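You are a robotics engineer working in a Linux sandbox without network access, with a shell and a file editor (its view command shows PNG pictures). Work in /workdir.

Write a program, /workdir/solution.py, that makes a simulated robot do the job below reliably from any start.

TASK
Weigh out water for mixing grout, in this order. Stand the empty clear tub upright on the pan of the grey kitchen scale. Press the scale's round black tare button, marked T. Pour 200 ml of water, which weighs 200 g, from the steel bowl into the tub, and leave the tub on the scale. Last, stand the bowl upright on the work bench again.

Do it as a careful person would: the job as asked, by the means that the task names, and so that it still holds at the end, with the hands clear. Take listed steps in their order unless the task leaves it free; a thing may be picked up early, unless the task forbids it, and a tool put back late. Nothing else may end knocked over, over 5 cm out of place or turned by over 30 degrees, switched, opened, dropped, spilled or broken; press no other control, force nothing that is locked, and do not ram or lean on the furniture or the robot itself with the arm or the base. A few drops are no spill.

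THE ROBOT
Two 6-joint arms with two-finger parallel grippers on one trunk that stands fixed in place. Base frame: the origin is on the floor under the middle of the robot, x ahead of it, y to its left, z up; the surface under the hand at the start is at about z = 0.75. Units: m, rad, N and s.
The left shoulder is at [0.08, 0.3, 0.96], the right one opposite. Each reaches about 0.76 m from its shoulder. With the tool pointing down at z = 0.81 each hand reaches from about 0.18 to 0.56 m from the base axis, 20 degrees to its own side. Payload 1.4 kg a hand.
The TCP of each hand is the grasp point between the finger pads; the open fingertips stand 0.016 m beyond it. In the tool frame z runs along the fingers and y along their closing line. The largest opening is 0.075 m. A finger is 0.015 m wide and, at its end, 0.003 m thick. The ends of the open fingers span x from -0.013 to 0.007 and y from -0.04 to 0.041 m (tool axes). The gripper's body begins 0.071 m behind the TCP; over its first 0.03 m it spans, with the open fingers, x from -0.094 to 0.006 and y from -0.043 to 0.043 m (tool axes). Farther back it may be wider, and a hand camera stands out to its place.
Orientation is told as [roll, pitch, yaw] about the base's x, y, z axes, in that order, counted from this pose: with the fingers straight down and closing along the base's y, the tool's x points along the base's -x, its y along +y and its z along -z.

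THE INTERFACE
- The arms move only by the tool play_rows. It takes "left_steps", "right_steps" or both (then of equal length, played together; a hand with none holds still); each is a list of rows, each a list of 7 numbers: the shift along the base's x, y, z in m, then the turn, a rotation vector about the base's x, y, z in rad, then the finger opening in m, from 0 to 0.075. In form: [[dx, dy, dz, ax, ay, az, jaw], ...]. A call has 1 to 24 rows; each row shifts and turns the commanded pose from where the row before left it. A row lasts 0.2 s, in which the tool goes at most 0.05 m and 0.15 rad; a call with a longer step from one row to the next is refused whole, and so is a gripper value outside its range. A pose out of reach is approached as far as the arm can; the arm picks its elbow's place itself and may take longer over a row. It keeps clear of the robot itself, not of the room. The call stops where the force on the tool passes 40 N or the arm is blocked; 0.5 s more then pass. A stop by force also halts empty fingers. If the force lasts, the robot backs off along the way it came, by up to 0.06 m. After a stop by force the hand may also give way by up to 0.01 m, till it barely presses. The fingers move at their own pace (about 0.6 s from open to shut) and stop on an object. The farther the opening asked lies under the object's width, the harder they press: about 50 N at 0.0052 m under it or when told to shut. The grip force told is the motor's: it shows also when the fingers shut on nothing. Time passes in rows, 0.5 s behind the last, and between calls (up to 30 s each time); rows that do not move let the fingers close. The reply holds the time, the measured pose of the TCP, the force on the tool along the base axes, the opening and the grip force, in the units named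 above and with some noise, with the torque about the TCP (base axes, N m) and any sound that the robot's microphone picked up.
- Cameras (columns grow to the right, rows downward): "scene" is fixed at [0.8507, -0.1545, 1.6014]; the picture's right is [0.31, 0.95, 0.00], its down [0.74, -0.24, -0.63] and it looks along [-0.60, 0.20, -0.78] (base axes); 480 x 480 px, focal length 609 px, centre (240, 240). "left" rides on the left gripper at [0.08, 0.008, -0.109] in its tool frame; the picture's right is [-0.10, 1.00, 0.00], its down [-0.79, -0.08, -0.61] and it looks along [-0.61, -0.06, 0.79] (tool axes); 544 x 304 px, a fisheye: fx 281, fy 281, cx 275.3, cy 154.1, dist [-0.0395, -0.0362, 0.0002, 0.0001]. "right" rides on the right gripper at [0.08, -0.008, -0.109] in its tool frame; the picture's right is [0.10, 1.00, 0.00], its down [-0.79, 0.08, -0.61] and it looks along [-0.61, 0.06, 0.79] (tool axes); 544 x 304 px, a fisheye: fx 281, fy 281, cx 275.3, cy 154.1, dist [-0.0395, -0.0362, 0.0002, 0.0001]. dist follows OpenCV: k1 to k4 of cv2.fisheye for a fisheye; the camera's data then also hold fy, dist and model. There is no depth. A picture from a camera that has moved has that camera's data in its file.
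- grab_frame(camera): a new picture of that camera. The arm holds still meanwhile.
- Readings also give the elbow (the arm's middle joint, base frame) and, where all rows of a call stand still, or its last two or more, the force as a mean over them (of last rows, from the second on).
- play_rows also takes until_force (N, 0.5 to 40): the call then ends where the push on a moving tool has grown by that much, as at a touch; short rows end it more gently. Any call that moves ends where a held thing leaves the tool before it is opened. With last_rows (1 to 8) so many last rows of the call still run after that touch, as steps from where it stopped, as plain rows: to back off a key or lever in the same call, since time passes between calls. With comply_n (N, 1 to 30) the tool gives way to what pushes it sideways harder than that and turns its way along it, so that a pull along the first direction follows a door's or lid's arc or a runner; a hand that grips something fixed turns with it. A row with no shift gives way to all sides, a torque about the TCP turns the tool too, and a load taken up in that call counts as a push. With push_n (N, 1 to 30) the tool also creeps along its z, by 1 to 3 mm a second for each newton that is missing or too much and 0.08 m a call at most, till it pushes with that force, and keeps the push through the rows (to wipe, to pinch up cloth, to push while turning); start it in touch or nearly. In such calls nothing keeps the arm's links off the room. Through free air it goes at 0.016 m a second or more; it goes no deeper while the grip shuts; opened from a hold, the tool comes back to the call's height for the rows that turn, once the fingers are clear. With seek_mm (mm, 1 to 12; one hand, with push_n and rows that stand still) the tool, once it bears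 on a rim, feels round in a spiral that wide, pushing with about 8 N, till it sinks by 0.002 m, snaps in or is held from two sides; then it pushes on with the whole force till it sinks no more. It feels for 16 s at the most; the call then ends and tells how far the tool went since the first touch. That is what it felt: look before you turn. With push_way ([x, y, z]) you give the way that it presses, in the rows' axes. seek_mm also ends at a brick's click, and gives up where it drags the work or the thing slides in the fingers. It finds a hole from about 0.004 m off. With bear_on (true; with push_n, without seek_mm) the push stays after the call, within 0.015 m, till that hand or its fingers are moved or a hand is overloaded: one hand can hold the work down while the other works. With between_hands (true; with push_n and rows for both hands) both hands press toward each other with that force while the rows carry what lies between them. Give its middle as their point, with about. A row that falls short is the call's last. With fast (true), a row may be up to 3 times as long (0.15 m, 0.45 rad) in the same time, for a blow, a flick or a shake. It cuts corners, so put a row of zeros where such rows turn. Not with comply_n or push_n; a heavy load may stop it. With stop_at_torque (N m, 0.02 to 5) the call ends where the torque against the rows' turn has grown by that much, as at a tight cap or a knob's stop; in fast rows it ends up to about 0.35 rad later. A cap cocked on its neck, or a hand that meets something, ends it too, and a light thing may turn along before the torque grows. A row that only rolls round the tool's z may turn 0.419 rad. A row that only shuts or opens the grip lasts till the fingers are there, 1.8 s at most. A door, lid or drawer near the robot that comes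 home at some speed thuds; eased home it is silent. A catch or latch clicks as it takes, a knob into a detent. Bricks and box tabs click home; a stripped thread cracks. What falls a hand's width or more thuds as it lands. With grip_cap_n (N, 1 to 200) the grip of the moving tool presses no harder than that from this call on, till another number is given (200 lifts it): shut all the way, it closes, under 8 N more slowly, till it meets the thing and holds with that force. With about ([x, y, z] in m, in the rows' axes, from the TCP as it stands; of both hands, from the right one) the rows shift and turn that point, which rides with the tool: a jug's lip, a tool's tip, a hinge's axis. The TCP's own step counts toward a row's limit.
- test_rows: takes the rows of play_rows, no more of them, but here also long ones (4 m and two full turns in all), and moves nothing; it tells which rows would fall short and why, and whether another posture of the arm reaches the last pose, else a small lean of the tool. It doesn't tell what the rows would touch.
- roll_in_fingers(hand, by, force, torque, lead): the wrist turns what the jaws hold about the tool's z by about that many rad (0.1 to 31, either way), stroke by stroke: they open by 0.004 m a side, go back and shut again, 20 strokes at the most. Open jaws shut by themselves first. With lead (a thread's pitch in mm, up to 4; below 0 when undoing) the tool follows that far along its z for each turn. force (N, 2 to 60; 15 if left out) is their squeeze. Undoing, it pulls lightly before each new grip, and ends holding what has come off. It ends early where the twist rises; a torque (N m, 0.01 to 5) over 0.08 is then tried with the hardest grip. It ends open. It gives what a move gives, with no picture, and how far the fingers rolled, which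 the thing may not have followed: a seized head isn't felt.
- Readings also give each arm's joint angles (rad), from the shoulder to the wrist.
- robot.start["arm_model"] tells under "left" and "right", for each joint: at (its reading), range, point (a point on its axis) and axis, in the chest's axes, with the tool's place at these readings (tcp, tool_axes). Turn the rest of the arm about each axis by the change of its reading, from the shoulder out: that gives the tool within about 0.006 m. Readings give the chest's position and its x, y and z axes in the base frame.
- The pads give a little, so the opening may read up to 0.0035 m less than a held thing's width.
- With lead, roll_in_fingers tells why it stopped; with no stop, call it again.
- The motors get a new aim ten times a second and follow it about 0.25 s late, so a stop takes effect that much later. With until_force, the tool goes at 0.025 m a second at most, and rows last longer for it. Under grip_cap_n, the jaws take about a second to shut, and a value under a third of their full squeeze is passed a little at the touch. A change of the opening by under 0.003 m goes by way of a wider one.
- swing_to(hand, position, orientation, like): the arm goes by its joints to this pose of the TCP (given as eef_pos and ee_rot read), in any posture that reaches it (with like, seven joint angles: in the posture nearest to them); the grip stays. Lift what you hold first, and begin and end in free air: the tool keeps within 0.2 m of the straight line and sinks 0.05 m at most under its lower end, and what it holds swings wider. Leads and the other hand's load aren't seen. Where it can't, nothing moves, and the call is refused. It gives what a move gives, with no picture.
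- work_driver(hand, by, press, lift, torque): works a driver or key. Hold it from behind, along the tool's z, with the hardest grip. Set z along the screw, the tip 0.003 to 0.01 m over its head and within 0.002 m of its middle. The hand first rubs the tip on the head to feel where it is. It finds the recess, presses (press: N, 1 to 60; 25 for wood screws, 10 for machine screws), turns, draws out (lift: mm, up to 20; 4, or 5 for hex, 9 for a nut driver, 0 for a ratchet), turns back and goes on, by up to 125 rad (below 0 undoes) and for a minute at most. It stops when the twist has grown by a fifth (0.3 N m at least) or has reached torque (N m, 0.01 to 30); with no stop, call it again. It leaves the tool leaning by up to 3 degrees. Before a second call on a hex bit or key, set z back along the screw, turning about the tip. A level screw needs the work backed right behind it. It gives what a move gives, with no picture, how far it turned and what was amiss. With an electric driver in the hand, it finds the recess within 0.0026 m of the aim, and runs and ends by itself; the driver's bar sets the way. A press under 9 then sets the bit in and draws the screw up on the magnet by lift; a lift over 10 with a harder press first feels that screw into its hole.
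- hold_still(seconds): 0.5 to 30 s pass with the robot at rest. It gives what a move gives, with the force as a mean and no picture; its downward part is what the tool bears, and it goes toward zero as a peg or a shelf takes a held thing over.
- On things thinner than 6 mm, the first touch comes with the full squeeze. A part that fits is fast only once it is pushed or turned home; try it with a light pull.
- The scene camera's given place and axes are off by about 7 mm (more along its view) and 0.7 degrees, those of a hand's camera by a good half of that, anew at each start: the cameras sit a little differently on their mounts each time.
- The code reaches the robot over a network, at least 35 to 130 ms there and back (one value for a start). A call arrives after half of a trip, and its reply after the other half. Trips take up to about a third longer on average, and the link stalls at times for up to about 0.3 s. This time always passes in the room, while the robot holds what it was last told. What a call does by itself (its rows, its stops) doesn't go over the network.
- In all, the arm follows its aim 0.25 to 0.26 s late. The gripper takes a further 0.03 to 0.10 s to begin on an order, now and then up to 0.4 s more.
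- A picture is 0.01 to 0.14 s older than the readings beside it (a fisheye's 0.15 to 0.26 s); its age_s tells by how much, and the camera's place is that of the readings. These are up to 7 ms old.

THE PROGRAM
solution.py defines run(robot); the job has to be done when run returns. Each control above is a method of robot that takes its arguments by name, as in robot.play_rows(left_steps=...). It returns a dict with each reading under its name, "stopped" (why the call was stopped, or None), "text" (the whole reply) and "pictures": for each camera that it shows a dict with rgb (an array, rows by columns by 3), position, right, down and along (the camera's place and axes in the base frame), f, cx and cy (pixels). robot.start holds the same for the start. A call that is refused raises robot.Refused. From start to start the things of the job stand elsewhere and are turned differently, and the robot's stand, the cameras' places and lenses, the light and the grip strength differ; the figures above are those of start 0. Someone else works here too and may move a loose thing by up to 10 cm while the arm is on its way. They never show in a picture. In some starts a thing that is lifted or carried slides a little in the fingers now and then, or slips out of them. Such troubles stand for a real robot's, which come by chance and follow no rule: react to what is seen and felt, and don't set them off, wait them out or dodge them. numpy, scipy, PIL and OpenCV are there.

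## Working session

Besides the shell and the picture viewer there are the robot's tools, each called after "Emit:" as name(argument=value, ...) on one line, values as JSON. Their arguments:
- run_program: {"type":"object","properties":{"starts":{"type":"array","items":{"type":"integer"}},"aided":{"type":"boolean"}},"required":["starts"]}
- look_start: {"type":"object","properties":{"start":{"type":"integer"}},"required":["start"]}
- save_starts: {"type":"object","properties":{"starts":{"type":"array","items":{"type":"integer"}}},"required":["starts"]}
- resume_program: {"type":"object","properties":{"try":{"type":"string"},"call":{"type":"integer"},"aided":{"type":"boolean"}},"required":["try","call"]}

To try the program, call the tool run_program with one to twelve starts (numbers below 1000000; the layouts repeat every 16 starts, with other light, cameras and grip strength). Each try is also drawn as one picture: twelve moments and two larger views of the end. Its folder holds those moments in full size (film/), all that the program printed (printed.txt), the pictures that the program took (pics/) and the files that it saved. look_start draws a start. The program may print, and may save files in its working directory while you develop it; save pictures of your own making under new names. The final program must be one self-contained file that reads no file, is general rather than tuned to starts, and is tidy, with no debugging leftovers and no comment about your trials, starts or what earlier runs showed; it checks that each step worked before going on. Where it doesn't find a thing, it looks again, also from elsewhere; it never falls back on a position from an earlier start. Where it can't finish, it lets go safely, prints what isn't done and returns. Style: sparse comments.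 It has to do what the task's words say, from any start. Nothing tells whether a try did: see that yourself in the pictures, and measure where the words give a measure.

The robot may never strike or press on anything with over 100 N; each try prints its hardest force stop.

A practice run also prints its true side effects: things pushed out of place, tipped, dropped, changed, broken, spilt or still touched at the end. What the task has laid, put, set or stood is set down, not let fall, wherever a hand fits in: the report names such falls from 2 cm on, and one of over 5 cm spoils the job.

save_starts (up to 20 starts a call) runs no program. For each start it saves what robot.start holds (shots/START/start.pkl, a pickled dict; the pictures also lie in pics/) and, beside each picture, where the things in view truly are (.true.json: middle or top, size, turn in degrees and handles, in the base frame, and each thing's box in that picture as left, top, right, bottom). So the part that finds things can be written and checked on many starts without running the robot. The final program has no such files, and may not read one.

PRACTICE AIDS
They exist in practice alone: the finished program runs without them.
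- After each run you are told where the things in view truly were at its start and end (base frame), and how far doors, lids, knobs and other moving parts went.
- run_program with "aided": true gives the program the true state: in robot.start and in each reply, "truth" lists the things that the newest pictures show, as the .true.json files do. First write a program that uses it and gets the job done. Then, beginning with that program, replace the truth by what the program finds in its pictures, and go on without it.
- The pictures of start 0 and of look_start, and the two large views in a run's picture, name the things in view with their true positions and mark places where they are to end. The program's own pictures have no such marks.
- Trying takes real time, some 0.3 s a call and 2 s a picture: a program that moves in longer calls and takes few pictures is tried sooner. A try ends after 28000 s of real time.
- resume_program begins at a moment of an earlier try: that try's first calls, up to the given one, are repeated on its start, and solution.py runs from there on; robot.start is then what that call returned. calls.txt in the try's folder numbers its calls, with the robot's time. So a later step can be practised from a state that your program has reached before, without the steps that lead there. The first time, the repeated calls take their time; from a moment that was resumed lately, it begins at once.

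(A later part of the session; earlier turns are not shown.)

```bash
cd /workdir; cat dev/digits.py dev/main.py dev/proxy.py dev/exp.py dev/stub.py dev/build.py dev/rep.py dev/slip2.py dev/st1.py dev/pv.py dev/data.py; ls; ls runs 2>/dev/null | tail -30
```

```text
import cv2
import numpy as np
from see import *

FONT = (
    " .+###+.   :##+    :+###+.  :####+.     :##. .+#####:  .+###+. :######+. :####+:  :####+.          ",
    " +#+.+#:  +###+   .##::+#: :##::+#:    :###. .##:...   +#+::+: .::::+##..##:.:#+..##:.+#:          ",
    ".#+. .#+..:.:#+   .+:  .#+..:.  :#+   .++##. .#+.     .#+.  ..      :#: :#+. .#+.:#+  .#+. .+++:++:",
    ":#+  .+#.   :#+        :#+      :#:   ++:+#. .##:::.  :#+....      .#+. .+#. :#+ :#+  .+#..+#+:+##:",
    ":#+  .+#.   :#+       .##:    :+#+.  :+:.+#. .######: :##+##+.     +#:   :####+. :#+. :##.:#+. .+#:",
    ":#+  .+#.   :#+      :##:    .+##+. .+:  +#. .++:.:#+.:##:.:#+.   .#+    :#++++: .+#++###.:#:   +#:",
    ":#+  .+#.   :#+     :##:       .:#+.+#:..+#:.     .+#::#+  .+#.   +#:   :#+. .+#. .:++:++.+#:   :#:",
    ".#+. .++.   :#+    :#+.    ...  .+#.+#######: .   .+#::#+  .+#.  .##.   +#:  .+#:     .++.+#+. .+#:",
    ".+#: :#+    :#+.  .##:. .  :#+. :#+..:..:+#+.:#+. :#+..+#. :#+.  :#+    :#+. .##..++..:#: :##:.:##:",
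    " :##+#+. .:+###++::######+..+#####:      +#. .+##+##:  :##+##:   :#:    .+#++##: .+####+. .:##++##:",
    "  :++:.  .:++++++..:::::+:. .:++:.       ::.  .:++:.    .:+:.    :+:     .:++:.   .:++:.   .::..+#:",
    "                                                                                           .:. .+#:",
    "                                                                                          .+#+:+#+ ",
    "                                                                                           .:+++:. ",
)
LEGIBLE = 0.87
INK = np.pad(np.float32([[" .:+#".index(dot) for dot in row] for row in FONT]), ((1, 1), (0, 0)))
GLYPHS = [cv2.resize(cell, (18, 32)) for cell in np.hsplit(INK, 11)]


def read_display(view, scale):
    """How clearly the display shows a number (1 at best), and that number."""
    readings = []
    for minus, count in ((0, 1), (0, 2), (0, 3), (11, 1), (11, 2), (11, 3)):
        width = minus + 18 * count + 29
        pitch = min(0.000667, 0.0517 / width)
        across, down = np.meshgrid(np.arange(-48, 49) * pitch, np.arange(-20, 20) * pitch)
        grey = view.sample(view.rgb, scale @ DISPLAY, np.dstack([-down, -across, 0 * down])).mean(2)
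        paper = cv2.blur(cv2.morphologyEx(grey, cv2.MORPH_CLOSE, np.ones((11, 11))), (7, 7))
        ink = (1 - grey / np.maximum(paper, 1)) * (np.abs(across) < 0.0285) * (np.abs(down) < 0.0108)
        ink = np.pad(ink, ((0, 0), (4, 4))).astype(np.float32)
        maps = np.array([cv2.matchTemplate(ink, glyph, cv2.TM_CCOEFF_NORMED) for glyph in GLYPHS])
        left = (97 - width) // 2
        cells = [left + minus + 18 * k for k in range(count)]
        unit = left + width - 19
        total = maps[10, :, unit:unit + 9] + sum(maps[:10, :, x:x + 9].max(0) for x in cells)
        dy, dx = np.unravel_index(total.argmax(), total.shape)
        line = np.zeros_like(ink)
        line[dy + 14:dy + 17, left + dx + 1:left + dx + max(minus - 1, 0)] = 4
        line[dy:dy + 32, unit + dx:unit + dx + 18] = GLYPHS[10]
        value, margin = 0, 1.0
        for x in cells:
            near = maps[:10, max(dy - 1, 0):dy + 2, max(x + dx - 1, 0):x + dx + 2].max((1, 2))
            second, digit = np.argsort(near)[-2:]
            line[dy:dy + 32, x + dx:x + dx + 18] = GLYPHS[digit]
            value, margin = 10 * value + int(digit), min(margin, near[digit] - near[second])
        likeness = cv2.matchTemplate(ink, line, cv2.TM_CCOEFF_NORMED)[0, 0]
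        readings.append((float(likeness) - 3 * max(0.04 - float(margin), 0), -value if minus else value))
    return max(readings)
"""Development only: runs job.run behind the logging proxy."""
import sys, traceback, numpy as np
import job, see
from proxy import Proxy
def run(robot, body=None):
    P=Proxy(robot)
    def strip(x):
        if isinstance(x,see.View): return 'view:'+x.lens.get('_cam','?')+str(x.lens.get('_i',''))
        if isinstance(x,(list,tuple)): return [strip(y) for y in x]
        return x
    def note(*w): P.log.append(dict(call='note',kw={},tag=w[0],truth=P.log[-1]['truth'],r={},what=strip(w[1:])))
    job.note=note
    try: (body or job.run)(P)
    except Exception: traceback.print_exc()
    finally: P.save()
"""Development only: logs every call and reply to log.pkl."""
import pickle, time
class Proxy:
    def __init__(s,robot):
        s._r=robot; s.start=robot.start; s.Refused=robot.Refused; s.truth={}; s.tag=''; s.log=[]
        s._note('start',{},robot.start)
    def _note(s,name,kw,r):
        for t in r.get('truth',[]) or []: s.truth[t['name']]=t
        keep={k:s.truth[k] for k in s.truth if k.startswith(('reject','water','kitchen','red','mosaic'))}
        s.log.append(dict(call=name,kw=kw,tag=s.tag,truth=keep,r={k:v for k,v in r.items() if k!='truth'},cpu=time.process_time(),wall=time.time()))
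    def __getattr__(s,name):
        def f(**kw):
            import sys
            f=sys._getframe(1); names=[]
            while f is not None:
                if f.f_code.co_filename.endswith('job.py') and f.f_code.co_name not in('run','<listcomp>'): names.append(f.f_code.co_name)
                f=f.f_back
            s.tag='.'.join(names[::-1]) or s.tag
            r=getattr(s._r,name)(**kw)
            for c,p in (r.get('pictures') or {}).items(): p['_cam']=c; p['_i']=len(s.log)
            s._note(name,kw,r); return r
        return f
    def save(s): pickle.dump(s.log,open('log.pkl','wb'))
from job import *
import data
def true_bowl(robot):
    return robot.truth['water bowl']
def tell(robot, rig, tag):
    b=robot.truth['water bowl']; p=rig.pose('right')
    print(tag, rig.state['t'], 'tcp-centre', np.round((p[:3,3]-b['centre'])*1000).astype(int), 'z', b['centre'][2], 'tilt', b['tilt'], 'yaw', b['yaw'], 'rot', rig.state['right_ee_rot'], 'gap', rig.gap('right'), 'g', rig.state['right_gripper_force'], 'Fz', rig.state['right_contact_force'][2], rig.state['stopped'] or '')
def lift(robot):
    rig=Rig(robot); rig.jaw={'left':0.0,'right':0.0}
    tell(robot,rig,'start')
    for k in range(14):
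        rig.move(right=[up(0.01)@rig.aim['right']],speed=0.011); tell(robot,rig,'up')
        if rig.gap('right')<0.004: break
    for k in range(10):
        if rig.gap('right')<0.004: break
        rig.wait(1.0); tell(robot,rig,'wait')
def tell2(robot, rig, tag):
    b=robot.truth['water bowl']
    print(tag, rig.state['t'], b['centre'], 'tilt', b['tilt'], *[(h[0], np.round((rig.pose(h)[:3,3]-b['centre'])*1000).astype(int).tolist(), rig.gap(h), rig.state[h+'_gripper_force'], rig.state[h+'_contact_force']) for h in HANDS], rig.state['stopped'] or '')
def two(robot):
    rig=Rig(robot); rig.jaw={'left':0.05,'right':0.0}
    b=robot.truth['water bowl']['centre']; B=shift(b[0],b[1],0.75)
    def near(az,pitch): return B@spin(z=az+np.pi/2)@shift(0,-0.087,0.065)@spin(x=0.25)@spin(y=pitch)@DOWN
    for az,pitch in ((175,-0.65),(165,-0.65),(150,-0.65),(185,-0.65),(165,-0.9)):
        G=near(np.radians(az),pitch)
        way=[shift(0.3,0.0,1.0)@spin(z=-0.9)@spin(y=-0.3)@DOWN, up(0.1)@G]
        rows,_=rig.rows('left',way+[G,up(0.16)@G],9,9); txt=robot.test_rows(left_steps=rows)['text']; print(az,pitch,txt[:200])
        if 'would fall short' not in txt: break
    else: return
    rig.move(left=way,rest=1); tell2(robot,rig,'above')
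    rig.move(left=[G],speed=0.01,rest=1); tell2(robot,rig,'at')
    for c in ('scene','left','right'): rig.picture(c)
    rig.grip('left',0.0); tell2(robot,rig,'shut')
    for k in range(18):
        rig.move(**{h:[up(0.01)@rig.aim[h]] for h in HANDS},speed=0.011); tell2(robot,rig,'up')
        if max(map(rig.gap,HANDS))<0.004: return
    for c in ('scene','left','right'): rig.picture(c)
    for k in range(3):
        rig.wait(1.5); tell2(robot,rig,'wait')
    rig.move(**{h:[shift(0.05,0.05,0)@rig.aim[h]] for h in HANDS},speed=0.011); tell2(robot,rig,'carried')
    rig.move(**{h:[shift(-0.05,-0.05,0)@rig.aim[h]] for h in HANDS},speed=0.011); tell2(robot,rig,'carried')
    rig.move(**{h:[up(-0.18)@rig.aim[h]] for h in HANDS},speed=0.011); tell2(robot,rig,'down')
def water(robot):
    job=Job(robot); job.rig.jaw={'left':0.0,'right':0.0}
    views=job.look('scene','left','right'); job.tub=job.find(TUB,views,job.scale@PAN); job.tared=True
    try: job.add_water(views)
    except (Upset,Stuck) as why: print(why)
    print(job.grams(job.watch()))
def rh(bearing,lean,back,above,roll=0.2):
    return spin(z=bearing+np.pi/2)@shift(0.04*(lean-0.54)-back,-0.086,BOWL_HEIGHT+above)@spin(x=roll)@spin(y=-lean)@DOWN
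def looks(robot):
    job=Job(robot); rig=job.rig; rig.jaw={'left':0.06,'right':0.06}
    b=robot.truth['water bowl']['centre']; B=shift(b[0],b[1],0.75)@spin(z=-0.55); job.bowl=B
    P={'left':(-2.72,0.92),'right':(-1.05,0.54)}
    def go(back,above,**k): rig.move(**{h:[B@rh(*P[h],back,above)] for h in HANDS},rest=1,**k)
    for h in ('right','left'): rig.move(**{h:[B@rh(*P[h],0.03,0.12),B@rh(*P[h],0.06,0.05)]},rest=1)
    for c in ('scene','left','right'): rig.picture(c)
    spots={h:job.sight_bowl(h) for h in HANDS}
    go(0.09,0.06)
    for c in HANDS: rig.picture(c)
    go(0.0,0.03,speed=0.015)
    for c in HANDS: rig.picture(c)
    spots={h:(s if s is not None else B) for h,s in spots.items()}
    rig.move(**{h:[spots[h]@rh(*P[h],0,0.02),spots[h]@rh(*P[h],0,{'left':-0.036,'right':-0.031}[h])] for h in HANDS},speed=0.01,rest=1)
    for c in ('scene','left','right'): rig.picture(c)
    rig.grip(0.0,'right'); rig.grip(0.0,'left')
    for c in HANDS: rig.picture(c)
    load=Load(rig,B,HANDS); load.move(up(0.05)@B,speed=0.008,rest=1)
    for c in ('scene','left','right'): rig.picture(c)

def rest(robot):
    job=Job(robot); job.rig.jaw={'left':0.0,'right':0.0}
    views=job.look('scene','left','right'); job.tub=job.find(TUB,views,job.scale@PAN); job.tared=True
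    job.finish()
import sys
body=', exp.'+sys.argv[1] if len(sys.argv)>1 else ''
open('/workdir/solution.py','w').write("import sys; sys.path.insert(0,'/workdir/dev')\nimport main, exp\ndef run(robot): main.run(robot%s)\n"%body)
import re, ast
HEAD = '''"""Weighs out 200 g of water: tub onto the scale, tare, pour from the bowl by the display, bowl back."""
import cv2
import numpy as np
from scipy import ndimage
from scipy.spatial.transform import Rotation
'''
parts=[]
for f in ('rig','see','digits','job'):
    s=open('/workdir/dev/%s.py'%f).read()
    s=re.sub(r'^(import|from) .*\n','',s,flags=re.M)
    s=s.replace('def note(*words):\n    pass\n\n\n','')
    s=re.sub(r'^ +note\(.*\n','',s,flags=re.M)
    parts.append(s.strip('\n'))
out=HEAD+'\n'+'\n\n\n'.join(parts)+'\n'
ast.parse(out); assert 'note(' not in out
open('/workdir/solution.py','w').write(out); print(len(out.splitlines()),'lines, longest',max(map(len,out.splitlines())))
from data import *
from see import *
import job
def lean(pose): return np.arccos(min(pose[2, 2], 1.0))
def e(p,t,mod=np.pi): 
    d=(p-t)[:3,3]*1000; return '(%d %d %d %d°)'%(*np.round(d),round(np.degrees((heading(p)-heading(t)+mod/2)%mod-mod/2))) if mod else '(%d %d %d)'%tuple(np.round(d))
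def report(n,full=False):
    L=tr.load(n); t=0; sc=[]; W=[]; tag=''; prev={}
    for i,x in enumerate(L):
        T=poses(x['truth'])
        if x['call']!='note':
            tag=x['tag']; t=x['r'].get('t',t)
            if x['call'] in('play_rows','hold_still') and tr.extra(x['r']): print('  !',i,t,tag,[l[:150] for l in tr.extra(x['r'])])
            if 'right_finger_gap' in x['r']: st=x['r']
            continue
        w=x['what']; k=x['tag']; short=tag.replace('work.','').replace('.look','').replace('.view','').replace('stand_tub.','').replace('add_water.','')
        if k=='scale': sc.append('%s %d%s'%(w[0][5],w[1],e(w[2],T['scale']) if full and 'scale' in T else ''))
        elif k=='find':
            key=min([k for k in('tub','bowl') if k in T],key=lambda k:apart(T[k],w[2][0][1]))
            print(i,t,short,'| scale',*sc,'|',key,[v[5:] for v in w[0]],[f[:2] for f in w[1]],*['%d%s'%(s,e(p,T[key],np.pi if key=='tub' else 0) if key in T else np.round(p[:2,3],3)) for s,p,_ in w[2]],'at',*( [np.round(T[key][:2,3],3),T[key+'tilt']] if key in T else [])); sc=[]
        elif k=='held':
            key='bowl' if 'water' in tag else 'tub'; h=up(0.045 if key=='bowl' else 0.058)
            print(i,t,short,'| scale',*sc,'| held',[v[5:] for v in w[0]],round(w[1]),*(['err',e(w[2]@h,T[key]@h,np.pi if key=='tub' else 0),'lean %d true %d'%(np.degrees(lean(w[2])),T[key+'tilt'])] if key in T else []),'vs expected',np.round(step(w[3],w[2])*[1000,1000,1000,57,57,57]).astype(int),'gap',st[('right' if key=='bowl' else 'left')+'_finger_gap']); sc=[]
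        elif k=='grams': print(i,t,short,'| scale',*sc,'| grams',[(round(a,2),b) for a,b in w[1]]); sc=[]
        elif k=='display': print(i,t,'display',*sc,round(w[1],2),w[2]); sc=[]
        elif k=='weigh': W.append((t,w[3],w[2],w[1]))
        else: print(i,t,k,w)
    if W: print('pour t %.0f-%.0f, worst likeness %.2f:'%(W[0][0],W[-1][0],min(w[3] for w in W)),*['%d@%.3f'%(w[2],w[1]) if j%3==0 or j>len(W)-4 else w[2] for j,w in enumerate(W)])
    C=[x for x in L if 'wall' in x]; ph={}
    for a,b in zip(C,C[1:]): k=('pour' if '.pour' in b['tag'] else 'rest')+('pic' if b['call']=='grab_frame' else ''); ph[k]=ph.get(k,0)+b['wall']-a['wall']
    print({k:round(v) for k,v in ph.items()},'end',t,'calls',sum(x['call']!='note' for x in L),'pictures',sum(x['call']=='grab_frame' for x in L))
def up(z): return shift(z=z)
if __name__=='__main__':
    for n in sys.argv[1:]:
        if n[0].isdigit():
            for d in tr.names(n): print('==',d[14:]); report(d,'f' in sys.argv)
from data import *
from see import *
def show(n,a=0,b=10**6):
    L=tr.load(n)
    for i,x in enumerate(L):
        if not a<=i<=b or x['call'] not in('play_rows','hold_still'): continue
        r=x['r']; t=x['truth'].get('water bowl'); c=np.array(t['centre']) if t else np.zeros(3)
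        rows=x['kw'].get('right_steps') or x['kw'].get('left_steps')
        print(i,r['t'],x['tag'][-20:],len(rows) if rows else 0,*['%s %s %.1f/%d F%s'%(h[0].upper(),np.round((np.array(r[h+'_eef_pos'])-c)*1000).astype(int),1000*r[h+'_finger_gap'],r[h+'_gripper_force'],np.round(r[h+'_contact_force']).astype(int)) for h in HANDS],c,t and t['tilt'],*[l[:60] for l in tr.extra(r)])
if __name__=='__main__': show(sys.argv[1],*map(int,sys.argv[2:]))
from data import *
from see import *
import sys
def stats(d):
    L=tr.load(d); rows=[]; out=[]; grip=None; look={}
    for i,x in enumerate(L):
        if x['call']=='note' and x['tag']=='find' and x['what'][0][0][5:9] in('left','righ') and len(x['what'][0])==1:
            T=poses(x['truth']); s,p,_=x['what'][2][0]; look[x['what'][0][0][5]]='%d(%d %d %d)'%(s,*((p-T['bowl'])[:3,3]*1000))
        if x['call']!='play_rows' or 'water bowl' not in x['truth']: continue
        r=x['r']; b=x['truth']['water bowl']; c=np.array(b['centre']); P={h:tool(r,h) for h in HANDS}
        ch=P['left'][:3,3]-P['right'][:3,3]
        if x['tag'].endswith('add_water.take_bowl'):
            if r['left_finger_gap']>0.03 and r['right_finger_gap']>0.03: c0=c
            elif r['left_finger_gap']>0.03: c1=c
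            elif r['left_finger_gap']<0.03:
                grip=dict(ch=ch,P=P); out.append('\n  R %s L %s push R %s L %s gaps %.1f %.1f'%(look.get('r'),look.get('l'),np.round((c1-c0)[:2]*1000).astype(int),np.round((c-c1)[:2]*1000).astype(int),r['left_finger_gap']*1000,r['right_finger_gap']*1000)); n=0
        elif grip and x['tag'].endswith('add_water.carry'):
            n+=1
            if n%2==0: out.append('| dz %d tilt %d gap %.0f'%(1000*(ch[2]-grip['ch'][2]),b['tilt'],r['left_finger_gap']*1000))
        elif grip and x['tag'].endswith('pour.carry'): last=(b['tilt'],c-x['truth']['reject tub']['centre'])
        elif grip and x['tag'].endswith('trickle.tip') and last: out.append('| at31: %d %s'%(last[0],np.round(last[1]*1000).astype(int))); last=None
    W=[x['what'][3] for x in L if x['call']=='note' and x['tag']=='weigh']
    print(d[14:],*out,'max %.2f'%max(W or [0]))
for n in sys.argv[1:]:
    for d in tr.names(n): stats(d)
from t2 import *
ims=[]
for a in sys.argv[2:]:
    n,ii=a.split(':'); L=tr.load(n)
    for i in ii.split(','):
        i=max(k for k in range(int(i)+1) if L[k]['call']=='grab_frame'); x=L[i]; c=x['kw']['camera']; im=x['r']['pictures'][c]['rgb'].copy()
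        if c!='scene': im=np.ascontiguousarray(im[::-1,::-1])
        cv2.putText(im,f"{n}:{i} {x['tag'][-40:]}",(4,14),0,0.45,(255,255,0),1); ims.append(im)
sheet(ims,int(sys.argv[1]),'/workdir/pics/v.png')
import sys,json,glob,os,pickle; sys.path.insert(0,'/workdir/dev')
import numpy as np
from rig import *
import tr
def poses(truth):
    o={}
    for key,name,z,dy in(('tub','reject tub',None,0),('scale','kitchen scale',None,90),('bowl','water bowl',None,0)):
        if name in truth:
            t=truth[name]; o[key]=shift(*t['centre'][:2],t['centre'][2]-{'tub':0.058,'scale':0.009,'bowl':0.045}[key])@spin(z=np.radians(t['yaw']+dy)); o[key+'tilt']=t['tilt']
    return o
def tool(state,h):
    p=shift(*state[h+'_eef_pos']); p[:3,:3]=Rotation.from_euler('xyz',state[h+'_ee_rot']).as_matrix(); return p@DOWN
def saved(cams=('scene',)):
    for d in sorted(glob.glob('/workdir/shots/*'),key=lambda s:int(s.split('/')[-1])):
        s=pickle.load(open(d+'/start.pkl','rb')); truth={}
        for f in glob.glob(d+'/pics/*.true.json'):
            truth.update({t['name']:t for t in json.load(open(f))['things']})
        for c in cams:
            yield dict(name='s'+d.split('/')[-1],cam=c,tag='start',pic=s['pictures'][c],truth=truth,true=poses(truth),state=s,tool=None if c=='scene' else tool(s,c))
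def logged(runs,tags=None,cams=None):
    for d in [d for n in runs for d in tr.names(n)]:
        n=d[14:].lstrip('0').replace('_start','.')
        for s in tr.shots(tr.load(d)):
            if (tags is None or any(t==s['tag'] or t in s['tag'].split('.') for t in tags)) and (cams is None or s['cam'] in cams):
                s.update(name=f"{n}:{s['i']}",true=poses(s['truth']),tool=None if s['cam']=='scene' else tool(s['state'],s['cam'])); yield s
if __name__=='__main__':
    for s in saved():
        t=s['truth']; print(s['name'],*[(t[n]['centre'],t[n]['yaw']) for n in('reject tub','water bowl','kitchen scale')],t['work bench']['top'][2],np.round(s['pic']['position'],2))
    print({(n,tuple(s['truth'][n]['size'])) for s in saved() for n in('reject tub','water bowl','kitchen scale')})
dev
pics
runs
shots
solution.py
start0
summ.py
summ2.py
012_start1
012_start5
013_start13
013_start24
013_start3
013_start4
014_start3
015_start3
016_start3
017_start3
018_start24
019_start24
020_start24
021_start24
022_start36
023_start37
023_start42
023_start44
024_start38
024_start39
024_start40
024_start41
024_start43
024_start45
024_start46
024_start47
024_start48
024_start49
024_start50
024_start51
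```

```bash
cd /workdir/dev; cat tr.py t2.py | head -80; python rep.py 24.38; python st1.py 22 23 24
```

```text
import sys,pickle,glob,numpy as np
sys.path.insert(0,'/workdir/dev')
def names(n):
    n=str(n); a,_,b=n.partition('.'); return sorted(glob.glob('/workdir/runs/%03d_%s'%(int(a),'start'+b if b else '*')),key=lambda d:int(d.split('start')[-1]))
def load(n): return pickle.load(open((n if str(n).startswith('/') else names(n)[0])+'/log.pkl','rb'))
def shots(L):
    st=None
    for i,e in enumerate(L):
        if 'left_eef_pos' in e['r']: st=e['r']
        if e['call']=='grab_frame':
            c=e['kw']['camera']; yield dict(i=i,cam=c,tag=e['tag'],pic=e['r']['pictures'][c],truth=e['truth'],state=st)
def extra(r): return [l for l in r['text'].split('\n') if not l.startswith(('t:','left_','right_','chest','left j','right j','taken'))]
if __name__=='__main__':
    L=load(sys.argv[1]); last=None
    for i,e in enumerate(L):
        if e['call'] in('play_rows','hold_still') and extra(e['r']): print('  !',i,e['tag'],e['r']['t'],extra(e['r']))
    for s in shots(L):
        if s['tag']==last or s['tag']=='pour': continue
        last=s['tag']; h='right' if s['tag'].startswith(('bowl','t','p','end')) and s['tag']!='placed' else 'left'
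        o=s['truth']['water bowl' if h=='right' else 'reject tub']; r=s['state']
        print(s['i'],s['tag'],r['t'],r[h+'_eef_pos'],r[h+'_ee_rot'],'Fz',r[h+'_contact_force'][2],r[h+'_finger_gap'],r[h+'_gripper_force'],o['centre'],o['yaw'],o['tilt'])
from t1 import *
def crop(v,im,pose,r,size,k):
    c=place(np.linalg.inv(v.pose)@pose,[0,0,0.05]); u,w=v.project(c); rr=r*v.lens['f']/np.linalg.norm(c)*k
    M=np.array([[2*rr/size,0,u*k-rr],[0,2*rr/size,w*k-rr]])
    return cv2.warpAffine(im,M,(size,size),flags=cv2.WARP_INVERSE_MAP|cv2.INTER_LINEAR)
if __name__=='__main__':
  ims=[]
  for s in itertools.chain([s for s in saved() if s['name'] in('s8','s20','s34')],logged([10],['survey','survey2','bowllook','bowlhover','bowlat','bowlshut'],['right'])):
    v=View(s['pic'],s['tool'])
    p,val=v.fit(BOWL,s['true']['bowl'],BENCH)
    ims.append(crop(v,draw(v,BOWL,p,k=4),p,0.125,520,4)); print(s['name'],round(val),np.round(err(v.upright(p),s['true']['bowl'])[:3]),np.round(np.degrees(p[:2,2]),1))
  sheet(ims,3,'/workdir/pics/v.png')
== 024_start38
9 3.3 finish.survey | scale s 122 l 110 r 130 | tub ['scene3', 'left4', 'right5'] [[110, 76], [83, 54], [115, 82]] 109(-9 0 2 2°) 83(-6 -6 -3 2°) 115(-9 2 4 2°) at [0.399 0.267] 0
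16 21.0 finish.carry_tub.reach_tub | scale s 125 r 130 | tub ['scene12', 'right13'] [[110, 77], [112, 76]] 109(-10 1 2 2°) 112(-7 3 2 2°) at [0.399 0.267] 0
26 31.5 finish.carry_tub.regard | scale s 125 r 131 | held ['scene22', 'right23'] 205 err (-10 0 3 1°) lean 3 true 3 vs expected [-2  2 -4  3 -1 -1] gap 0.0146
32 38.7 finish.carry_tub.regard | scale s 113 r 126 | held ['scene28', 'right29'] 143 err (-2 0 1 1°) lean 9 true 10 vs expected [13 15 -5  7 -5  1] gap 0.0145
45 51.3 finish.watch | scale s 112 l 122 r 121 | tub ['scene39', 'left40', 'right41'] [[101, 61], [78, 58], [89, 63]] 100(-2 0 0 1°) 78(-1 -2 -2 1°) 88(1 6 -3 0°) at [ 0.482 -0.067] 0
  ! 52 68.0 finish.work.tare.press ['heard: click']
62 76.1 finish.tare.watch | scale r 89 s 119 l 124 r 125 | grams [(0.91, 0), (0.96, 0), (0.96, 0)]
63 76.1 finish.tare.watch | scale | grams [(0.91, 0), (0.96, 0), (0.96, 0)]
64 76.1 finish.tare.watch | scale | bowl ['scene56', 'left57', 'right58'] [[104, 44], [66, 40], [76, 39]] 103(3 0 -1) 66(10 -13 -4) 76(3 -2 -1) at [ 0.369 -0.323] 0
  ! 66 83.5 finish.work.add_water.take_bowl ["left hand out of reach, approached as far as the arm can: row 19 (row 19: the arm can't take that pose from this posture; short by 0.007 m and 0.017 r"]
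68 83.5 finish.take_bowl.sight_bowl | scale | bowl ['right67'] [[87]] 87(-2 11 1) at [ 0.369 -0.323] 0
70 83.5 finish.take_bowl.sight_bowl | scale | bowl ['left69'] [[24]] 23(13 -35 -11) at [ 0.369 -0.323] 0
81 99.3 upset ['the bowl has slid in the fingers']
91 107.2 finish.watch | scale s 119 l 123 r 125 | tub ['scene85', 'left86', 'right87'] [[100, 63], [77, 57], [88, 64]] 100(-2 0 0 1°) 77(-1 -2 -1 1°) 88(1 5 -3 0°) at [ 0.482 -0.067] 0
99 116.9 finish.watch | scale s 118 l 124 r 125 | grams [(0.91, 0), (0.96, 0), (0.95, 0)]
100 116.9 finish.watch | scale | bowl ['scene93', 'left94', 'right95'] [[107, 42], [72, 40], [77, 37]] 107(2 1 -1) 71(10 -10 -4) 77(3 -1 1) at [ 0.378 -0.334] 0
104 122.0 finish.draw_bowl_near.take_bowl.sight_bowl | scale | bowl ['right103'] [[87]] 86(-1 12 1) at [ 0.378 -0.334] 0
122 141.1 finish.draw_bowl_near.watch | scale s 119 l 125 r 126 | bowl ['scene116', 'left117', 'right118'] [[105, 45], [71, 39], [77, 42]] 104(1 0 -3) 70(5 -6 -2) 76(3 -1 -2) at [ 0.369 -0.298] 0
126 149.2 finish.take_bowl.sight_bowl | scale | bowl ['right125'] [[86]] 85(-1 12 1) at [ 0.369 -0.298] 0
128 149.2 finish.take_bowl.sight_bowl | scale | bowl ['left127'] [[41]] 40(4 10 -11) at [ 0.369 -0.298] 0
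138 163.8 finish.add_water | scale | tub ['scene137'] [[98, 61]] 98(-2 0 0 1°) at [ 0.482 -0.067] 0
165 199.7 upset ['the bowl has slid in the fingers']
175 207.3 finish.watch | scale s 115 l 122 r 123 | tub ['scene169', 'left170', 'right171'] [[101, 60], [76, 62], [90, 67]] 100(-3 0 0 1°) 76(0 -3 -2 0°) 89(3 6 -4 0°) at [ 0.482 -0.067] 0
183 214.0 finish.watch | scale s 115 l 121 r 122 | grams [(0.85, 50), (0.95, 56), (0.95, 56)]
184 214.0 finish.watch | scale | bowl ['scene177', 'left178', 'right179'] [[112, 39], [77, 38], [85, 36]] 112(3 -1 -2) 76(7 -6 -2) 85(4 -1 -3) at [ 0.382 -0.298] 0
188 221.8 finish.take_bowl.sight_bowl | scale | bowl ['right187'] [[91]] 90(-1 12 1) at [ 0.382 -0.298] 0
190 221.8 finish.take_bowl.sight_bowl | scale | bowl ['left189'] [[41]] 40(3 1 -20) at [ 0.382 -0.298] 0
196 229.6 upset ["the bowl can't be gripped"]
206 237.2 finish.watch | scale s 115 l 122 r 122 | tub ['scene200', 'left201', 'right202'] [[101, 60], [79, 63], [91, 66]] 100(-2 0 0 1°) 78(0 -3 -2 1°) 90(2 6 -3 0°) at [ 0.482 -0.067] 0
214 244.1 finish.watch | scale s 115 l 122 r 123 | grams [(0.85, 50), (0.95, 56), (0.95, 56)]
215 244.1 finish.watch | scale | bowl ['scene208', 'left209', 'right210'] [[109, 38], [90, 43], [87, 34]] 109(4 0 0) 90(5 -3 -1) 86(3 0 -2) at [ 0.399 -0.309] 0
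219 249.0 finish.draw_bowl_near.take_bowl.sight_bowl | scale | bowl ['right218'] [[88]] 88(-1 12 1) at [ 0.399 -0.309] 0
237 268.0 finish.draw_bowl_near.watch | scale s 115 l 122 r 122 | bowl ['scene231', 'left232', 'right233'] [[101, 41], [76, 38], [84, 41]] 101(0 0 -3) 75(2 -2 -2) 83(2 -2 1) at [ 0.372 -0.296] 0
241 276.0 finish.take_bowl.sight_bowl | scale | bowl ['right240'] [[85]] 85(-1 12 2) at [ 0.372 -0.296] 0
243 276.0 finish.take_bowl.sight_bowl | scale | bowl ['left242'] [[39]] 38(3 8 -12) at [ 0.372 -0.296] 0
253 290.2 finish.add_water | scale | tub ['scene252'] [[98, 61]] 98(-3 0 -1 1°) at [ 0.482 -0.067] 0
264 312.5 upset ['the bowl has slid in the fingers']
274 320.1 finish.watch | scale s 115 l 121 r 122 | tub ['scene268', 'left269', 'right270'] [[101, 61], [78, 61], [89, 70]] 100(-2 0 0 1°) 77(-1 -2 -2 1°) 88(2 6 -3 1°) at [ 0.482 -0.067] 0
282 327.9 finish.watch | scale s 115 l 121 r 124 | grams [(0.85, 50), (0.94, 56), (0.95, 56)]
283 327.9 finish.watch | scale | bowl ['scene276', 'left277', 'right278'] [[106, 39], [75, 37], [87, 36]] 105(-1 -1 -4) 75(5 -4 -2) 86(1 -2 0) at [ 0.383 -0.309] 0
287 336.2 finish.take_bowl.sight_bowl | scale | bowl ['right286'] [[85]] 85(-1 12 2) at [ 0.383 -0.309] 0
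289 336.2 finish.take_bowl.sight_bowl | scale | bowl ['left288'] [[45]] 44(5 5 -16) at [ 0.383 -0.309] 0
299 350.5 finish.add_water | scale | tub ['scene298'] [[97, 60]] 96(-3 0 -1 1°) at [ 0.482 -0.067] 0
  ! 352 380.9 finish.work.add_water.pour.trickle.tip ['left hand out of reach, approached as far as the arm can: row 1 (row 1: joint 4 at its end (1 is at the shoulder); short by 0.006 m and 0.035 rad)']
  ! 355 381.8 finish.work.add_water.pour.trickle.tip ['left hand out of reach, approached as far as the arm can: row 1 (row 1: joint 4 at its end (1 is at the shoulder); short by 0.021 m and 0.07 rad)']
  ! 358 382.8 finish.work.add_water.pour.trickle.tip ['left hand out of reach, approached as far as the arm can: row 1 (row 1: joint 4 at its end (1 is at the shoulder); short by 0.019 m and 0.052 rad)']
  ! 361 383.7 finish.work.add_water.pour.trickle.tip ['left hand out of reach, approached as far as the arm can: row 1 (row 1: joint 4 at its end (1 is at the shoulder); short by 0.023 m and 0.07 rad)']
  ! 364 384.7 finish.work.add_water.pour.trickle.tip ['left hand out of reach, approached as far as the arm can: row 1 (row 1: joint 4 at its end (1 is at the shoulder); short by 0.025 m and 0.07 rad)']
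  ! 367 385.6 finish.work.add_water.pour.trickle.tip ['left hand out of reach, approached as far as the arm can: row 1 (row 1: joint 4 at its end (1 is at the shoulder); short by 0.022 m and 0.07 rad)']
  ! 370 386.5 finish.work.add_water.pour.trickle.tip ['left hand out of reach, approached as far as the arm can: row 1 (row 1: joint 4 at its end (1 is at the shoulder); short by 0.023 m and 0.07 rad)']
  ! 373 387.4 finish.work.add_water.pour.trickle.tip ['left hand out of reach, approached as far as the arm can: row 1 (row 1: joint 4 at its end (1 is at the shoulder); short by 0.023 m and 0.087 rad)']
  ! 376 388.4 finish.work.add_water.pour.trickle.tip ['left hand out of reach, approached as far as the arm can: row 1 (row 1: joint 4 at its end (1 is at the shoulder); short by 0.025 m and 0.087 rad)']
  ! 379 389.3 finish.work.add_water.pour.trickle.tip ['left hand out of reach, approached as far as the arm can: row 1 (row 1: joint 4 at its end (1 is at the shoulder); short by 0.024 m and 0.087 rad)']
  ! 382 390.2 finish.work.add_water.pour.trickle.tip ['left hand out of reach, approached as far as the arm can: row 1 (row 1: joint 4 at its end (1 is at the shoulder); short by 0.013 m and 0.052 rad)']
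  ! 385 391.2 finish.work.add_water.pour.trickle.tip ['left hand out of reach, approached as far as the arm can: row 1 (row 1: joint 4 at its end (1 is at the shoulder); short by 0.028 m and 0.07 rad)', 'right hand out of reach, approached as far as the arm can: row 1 (row 1: joint 4 at its end (1 is at the shoulder); short by 0.008 m and 0.035 rad)']
  ! 388 392.3 finish.work.add_water.pour.trickle.tip ['left hand out of reach, approached as far as the arm can: row 1 (row 1: joint 4 at its end (1 is at the shoulder); short by 0.027 m and 0.07 rad)']
  ! 391 393.3 finish.work.add_water.pour.trickle.tip ['left hand out of reach, approached as far as the arm can: row 1 (row 1: joint 4 at its end (1 is at the shoulder); short by 0.027 m and 0.087 rad)']
  ! 394 394.2 finish.work.add_water.pour.trickle.tip ['left hand out of reach, approached as far as the arm can: row 1 (row 1: joint 4 at its end (1 is at the shoulder); short by 0.028 m and 0.087 rad)']
  ! 397 395.2 finish.work.add_water.pour.trickle.tip ['left hand out of reach, approached as far as the arm can: row 1 (row 1: joint 4 at its end (1 is at the shoulder); short by 0.03 m and 0.087 rad)']
  ! 400 396.1 finish.work.add_water.pour.trickle.tip ['left hand out of reach, approached as far as the arm can: row 1 (row 1: joint 4 at its end (1 is at the shoulder); short by 0.027 m and 0.07 rad)']
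  ! 403 397.1 finish.work.add_water.pour.trickle.tip ['left hand out of reach, approached as far as the arm can: row 1 (row 1: joint 4 at its end (1 is at the shoulder); short by 0.024 m and 0.052 rad)']
  ! 406 398.0 finish.work.add_water.pour.trickle.tip ['left hand out of reach, approached as far as the arm can: row 1 (row 1: joint 4 at its end (1 is at the shoulder); short by 0.022 m and 0.035 rad)']
  ! 409 399.1 finish.work.add_water.pour.trickle.tip ['left hand out of reach, approached as far as the arm can: row 1 (row 1: joint 4 at its end (1 is at the shoulder); short by 0.013 m and 0.035 rad)']
  ! 412 400.2 finish.work.add_water.pour.trickle.tip ['left hand out of reach, approached as far as the arm can: row 2 (row 2: joint 4 at its end (1 is at the shoulder); short by 0.005 m and 0.087 rad)']
  ! 421 402.8 finish.work.add_water.pour.tip ['left hand out of reach, approached as far as the arm can: row 4 (row 4: joint 4 at its end (1 is at the shoulder); short by 0.004 m and 0.07 rad)']
  ! 422 403.7 finish.work.add_water.pour.tip ['right hand out of reach, approached as far as the arm can: row 2 (row 2: joint 4 at its end (1 is at the shoulder); short by 0.01 m and 0.017 rad)']
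  ! 423 404.6 finish.work.add_water.set_down ['right hand out of reach, approached as far as the arm can: row 1 (row 1: joint 4 at its end (1 is at the shoulder); short by 0.005 m and 0.07 rad)']
  ! 424 405.3 finish.work.add_water.set_down ['right hand out of reach, approached as far as the arm can: row 1 (row 1: joint 4 at its end (1 is at the shoulder); short by 0.004 m and 0.07 rad)']
  ! 425 406.2 finish.work.add_water.set_down ["left hand out of reach, approached as far as the arm can: row 1 (row 1: the arm can't take that pose from this posture; short by 0.01 m and 0.017 rad)", 'right hand out of reach, approached as far as the arm can: row 1 (row 1: joint 4 at its end (1 is at the shoulder); short by 0.001 m and 0.052 rad)']
  ! 426 406.9 finish.work.add_water.set_down ['right hand out of reach, approached as far as the arm can: row 1 (row 1: joint 4 at its end (1 is at the shoulder); short by 0.002 m and 0.07 rad)']
  ! 427 407.9 finish.work.add_water.set_down ['right hand out of reach, approached as far as the arm can: row 1 (row 1: joint 4 at its end (1 is at the shoulder); short by 0.003 m and 0.087 rad)']
  ! 428 408.7 finish.work.add_water.set_down ["left hand out of reach, approached as far as the arm can: row 1 (row 1: the arm can't take that pose from this posture; short by 0.01 m and 0.017 rad)", 'right hand out of reach, approached as far as the arm can: row 1 (row 1: joint 4 at its end (1 is at the shoulder); short by 0.004 m and 0.087 rad)']
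  ! 429 409.9 finish.work.add_water.set_down ['right hand out of reach, approached as far as the arm can: row 1 (row 1: joint 4 at its end (1 is at the shoulder); short by 0.004 m and 0.07 rad)']
  ! 430 410.7 finish.work.add_water.set_down ["left hand out of reach, approached as far as the arm can: row 1 (row 1: the arm can't take that pose from this posture; short by 0.011 m and 0.017 rad", 'right hand out of reach, approached as far as the arm can: row 1 (row 1: joint 4 at its end (1 is at the shoulder); short by 0.005 m and 0.07 rad)']
  ! 431 411.8 finish.work.add_water.set_down ['heard: thud']
432 411.8 upset ["the display can't be read"]
440 415.8 finish.watch | scale s 102 l 108 r 108 | tub ['scene434', 'left435', 'right436'] [[90, 55], [70, 52], [84, 63]] 89(-6 3 -3 1°) 69(-1 0 -1 1°) 83(2 9 -5 0°) at [ 0.482 -0.068] 0
448 421.9 finish.watch | scale s 101 l 111 r 108 | grams [(0.72, 352), (0.84, 352), (0.91, 352)]
449 421.9 finish.watch | scale | grams [(0.72, 352), (0.84, 352), (0.91, 352)]
pour t 176-400, worst likeness 0.29: 16@0.540 27 41 48@0.553 56 56 56@0.570 56 60 96@0.648 177 115 98@0.642 100 73 56@0.732 56 68 77@0.822 100 121 141@0.889 153 160 168@0.915 173 176 178@0.939 181 184 186@0.968 189 191 192@0.998 179 179 179@1.035 179 179 179@1.073 -79 174@1.085 -79@1.085 -79@1.085
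{'rest': 1545, 'restpic': 266, 'pour': 592, 'pourpic': 129} end 421.9 calls 309 pictures 111
022_start36 
  R 89(2 0 -8) L 79(-10 -22 10) push R [ 0 -1] L [ 5 -9] gaps 17.5 15.2 | dz 1 tilt 3 gap 17 | dz -1 tilt 3 gap 16 | dz -7 tilt 3 gap 16 | at31: 30 [-117   22  124] max 0.72
023_start37 
  R 91(3 6 -4) L 55(0 6 2) push R [1 3] L [ 3 -3] gaps 17.0 15.5 | dz 0 tilt 3 gap 17 | dz -1 tilt 3 gap 17 | dz -5 tilt 4 gap 16 | at31: 29 [-124   44  126] max 0.79
023_start42 
  R 86(-2 0 -2) L 50(18 6 -1) push R [-3  0] L [ 1 -1] gaps 17.6 15.1 | dz 0 tilt 2 gap 17 | dz -2 tilt 2 gap 17 | dz -9 tilt 3 gap 17 | at31: 30 [-123   36  126] max 0.71
023_start44 
  R 84(15 2 -5) L 59(0 9 3) push R [7 5] L [-1  1] gaps 16.6 16.1 | dz -2 tilt 5 gap 16 | dz -6 tilt 5 gap 16 | dz -16 tilt 6 gap 16 | at31: 26 [-110   49  130] max 0.78
024_start38 
  R 87(-1 11 1) L 23(12 -34 -11) push R [0 7] L [ 4 -4] gaps 16.1 15.2 | dz 2 tilt 5 gap 10 
  R 85(-1 11 0) L 40(4 9 -11) push R [1 7] L [ 10 -10] gaps 12.3 14.8 | dz 3 tilt 5 gap 10 | dz 0 tilt 5 gap 10 | dz -4 tilt 4 gap 10 | at31: 32 [-121   44  117] 
  R 90(-1 11 0) L 40(2 0 -20) push R [2 8] L [ 19 -21] gaps 7.0 17.3 
  R 85(-1 12 1) L 38(3 8 -12) push R [ 3 10] L [ 11 -12] gaps 15.9 15.5 | dz -5 tilt 6 gap 14 | dz -10 tilt 9 gap 14 | dz -5 tilt 4 gap 7 
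  R 85(-1 11 1) L 44(5 5 -16) push R [ 5 10] L [ 12 -15] gaps 15.6 16.1 | dz -9 tilt 7 gap 14 | dz -13 tilt 10 gap 14 | dz -19 tilt 11 gap 14 | at31: 19 [-104   45  120] max 1.09
024_start39 
  R 69(0 6 0) L 65(-5 -24 17) push R [2 5] L [ 13 -16] gaps 18.0 15.8 | dz 1 tilt 2 gap 17 | dz 0 tilt 1 gap 17 | dz -8 tilt 1 gap 17 | at31: 31 [-105   31  127] max 0.71
024_start40 
  R 78(-4 9 1) L 55(-7 13 -7) push R [1 7] L [1 0] gaps 17.2 14.6 | dz -1 tilt 3 gap 17 | dz -4 tilt 3 gap 17 | dz -7 tilt 4 gap 16 | at31: 26 [-118   60  132] max 0.77
024_start41 
  R 89(5 -1 0) L 73(-6 -21 0) push R [7 3] L [1 0] gaps 16.5 14.8 | dz 2 tilt 4 gap 16 | dz 1 tilt 3 gap 16 | dz -6 tilt 4 gap 16 | at31: 30 [-113   53  131] max 0.71
024_start43 
  R 83(-7 7 3) L 58(3 0 -1) push R [0 4] L [ 4 -6] gaps 16.9 14.5 | dz 0 tilt 2 gap 16 | dz -2 tilt 2 gap 17 | dz -11 tilt 4 gap 16 | at31: 29 [-119   50  123] max 0.74
024_start45 
  R 83(-6 8 -2) L 54(4 5 -1) push R [-1  2] L [ 1 -2] gaps 17.8 15.5 | dz 1 tilt 2 gap 18 | dz 0 tilt 1 gap 18 | dz -4 tilt 1 gap 17 | at31: 30 [-125   49  134] max 0.71
024_start46 
  R 78(10 2 -11) L 71(2 0 0) push R [6 2] L [1 0] gaps 17.2 16.5 | dz 1 tilt 4 gap 16 | dz -1 tilt 3 gap 16 | dz -8 tilt 3 gap 16 | at31: 31 [-115   46  125] max 0.70
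024_start47 max 0.00
024_start48 
  R 83(12 0 2) L 70(-11 -6 9) push R [12  7] L [0 0] gaps 17.6 15.0 | dz 0 tilt 5 gap 17 | dz -3 tilt 4 gap 17 | dz -11 tilt 4 gap 17 | at31: 28 [-101   47  128] max 0.74
024_start49 
  R 80(6 6 -8) L 70(-5 -7 2) push R [5 6] L [0 0] gaps 17.5 15.9 | dz 2 tilt 6 gap 16 | dz 0 tilt 6 gap 16 | dz -7 tilt 6 gap 16 | at31: 29 [-117   54  125] max 0.73
024_start50 
  R 77(-7 5 0) L 51(-5 5 7) push R [-3  2] L [0 0] gaps 17.2 13.8 | dz 1 tilt 3 gap 16 | dz 0 tilt 2 gap 16 | dz -9 tilt 3 gap 16 | at31: 28 [-128   54  132] max 0.74
024_start51 
  R 57(-21 -6 -2) L 60(-1 -5 -6) push R [-10  -3] L [  8 -11] gaps 18.4 15.3 | dz 1 tilt 2 gap 18 | dz 0 tilt 3 gap 18 | dz -6 tilt 4 gap 18 | at31: 28 [-122   38  128] max 0.75
```

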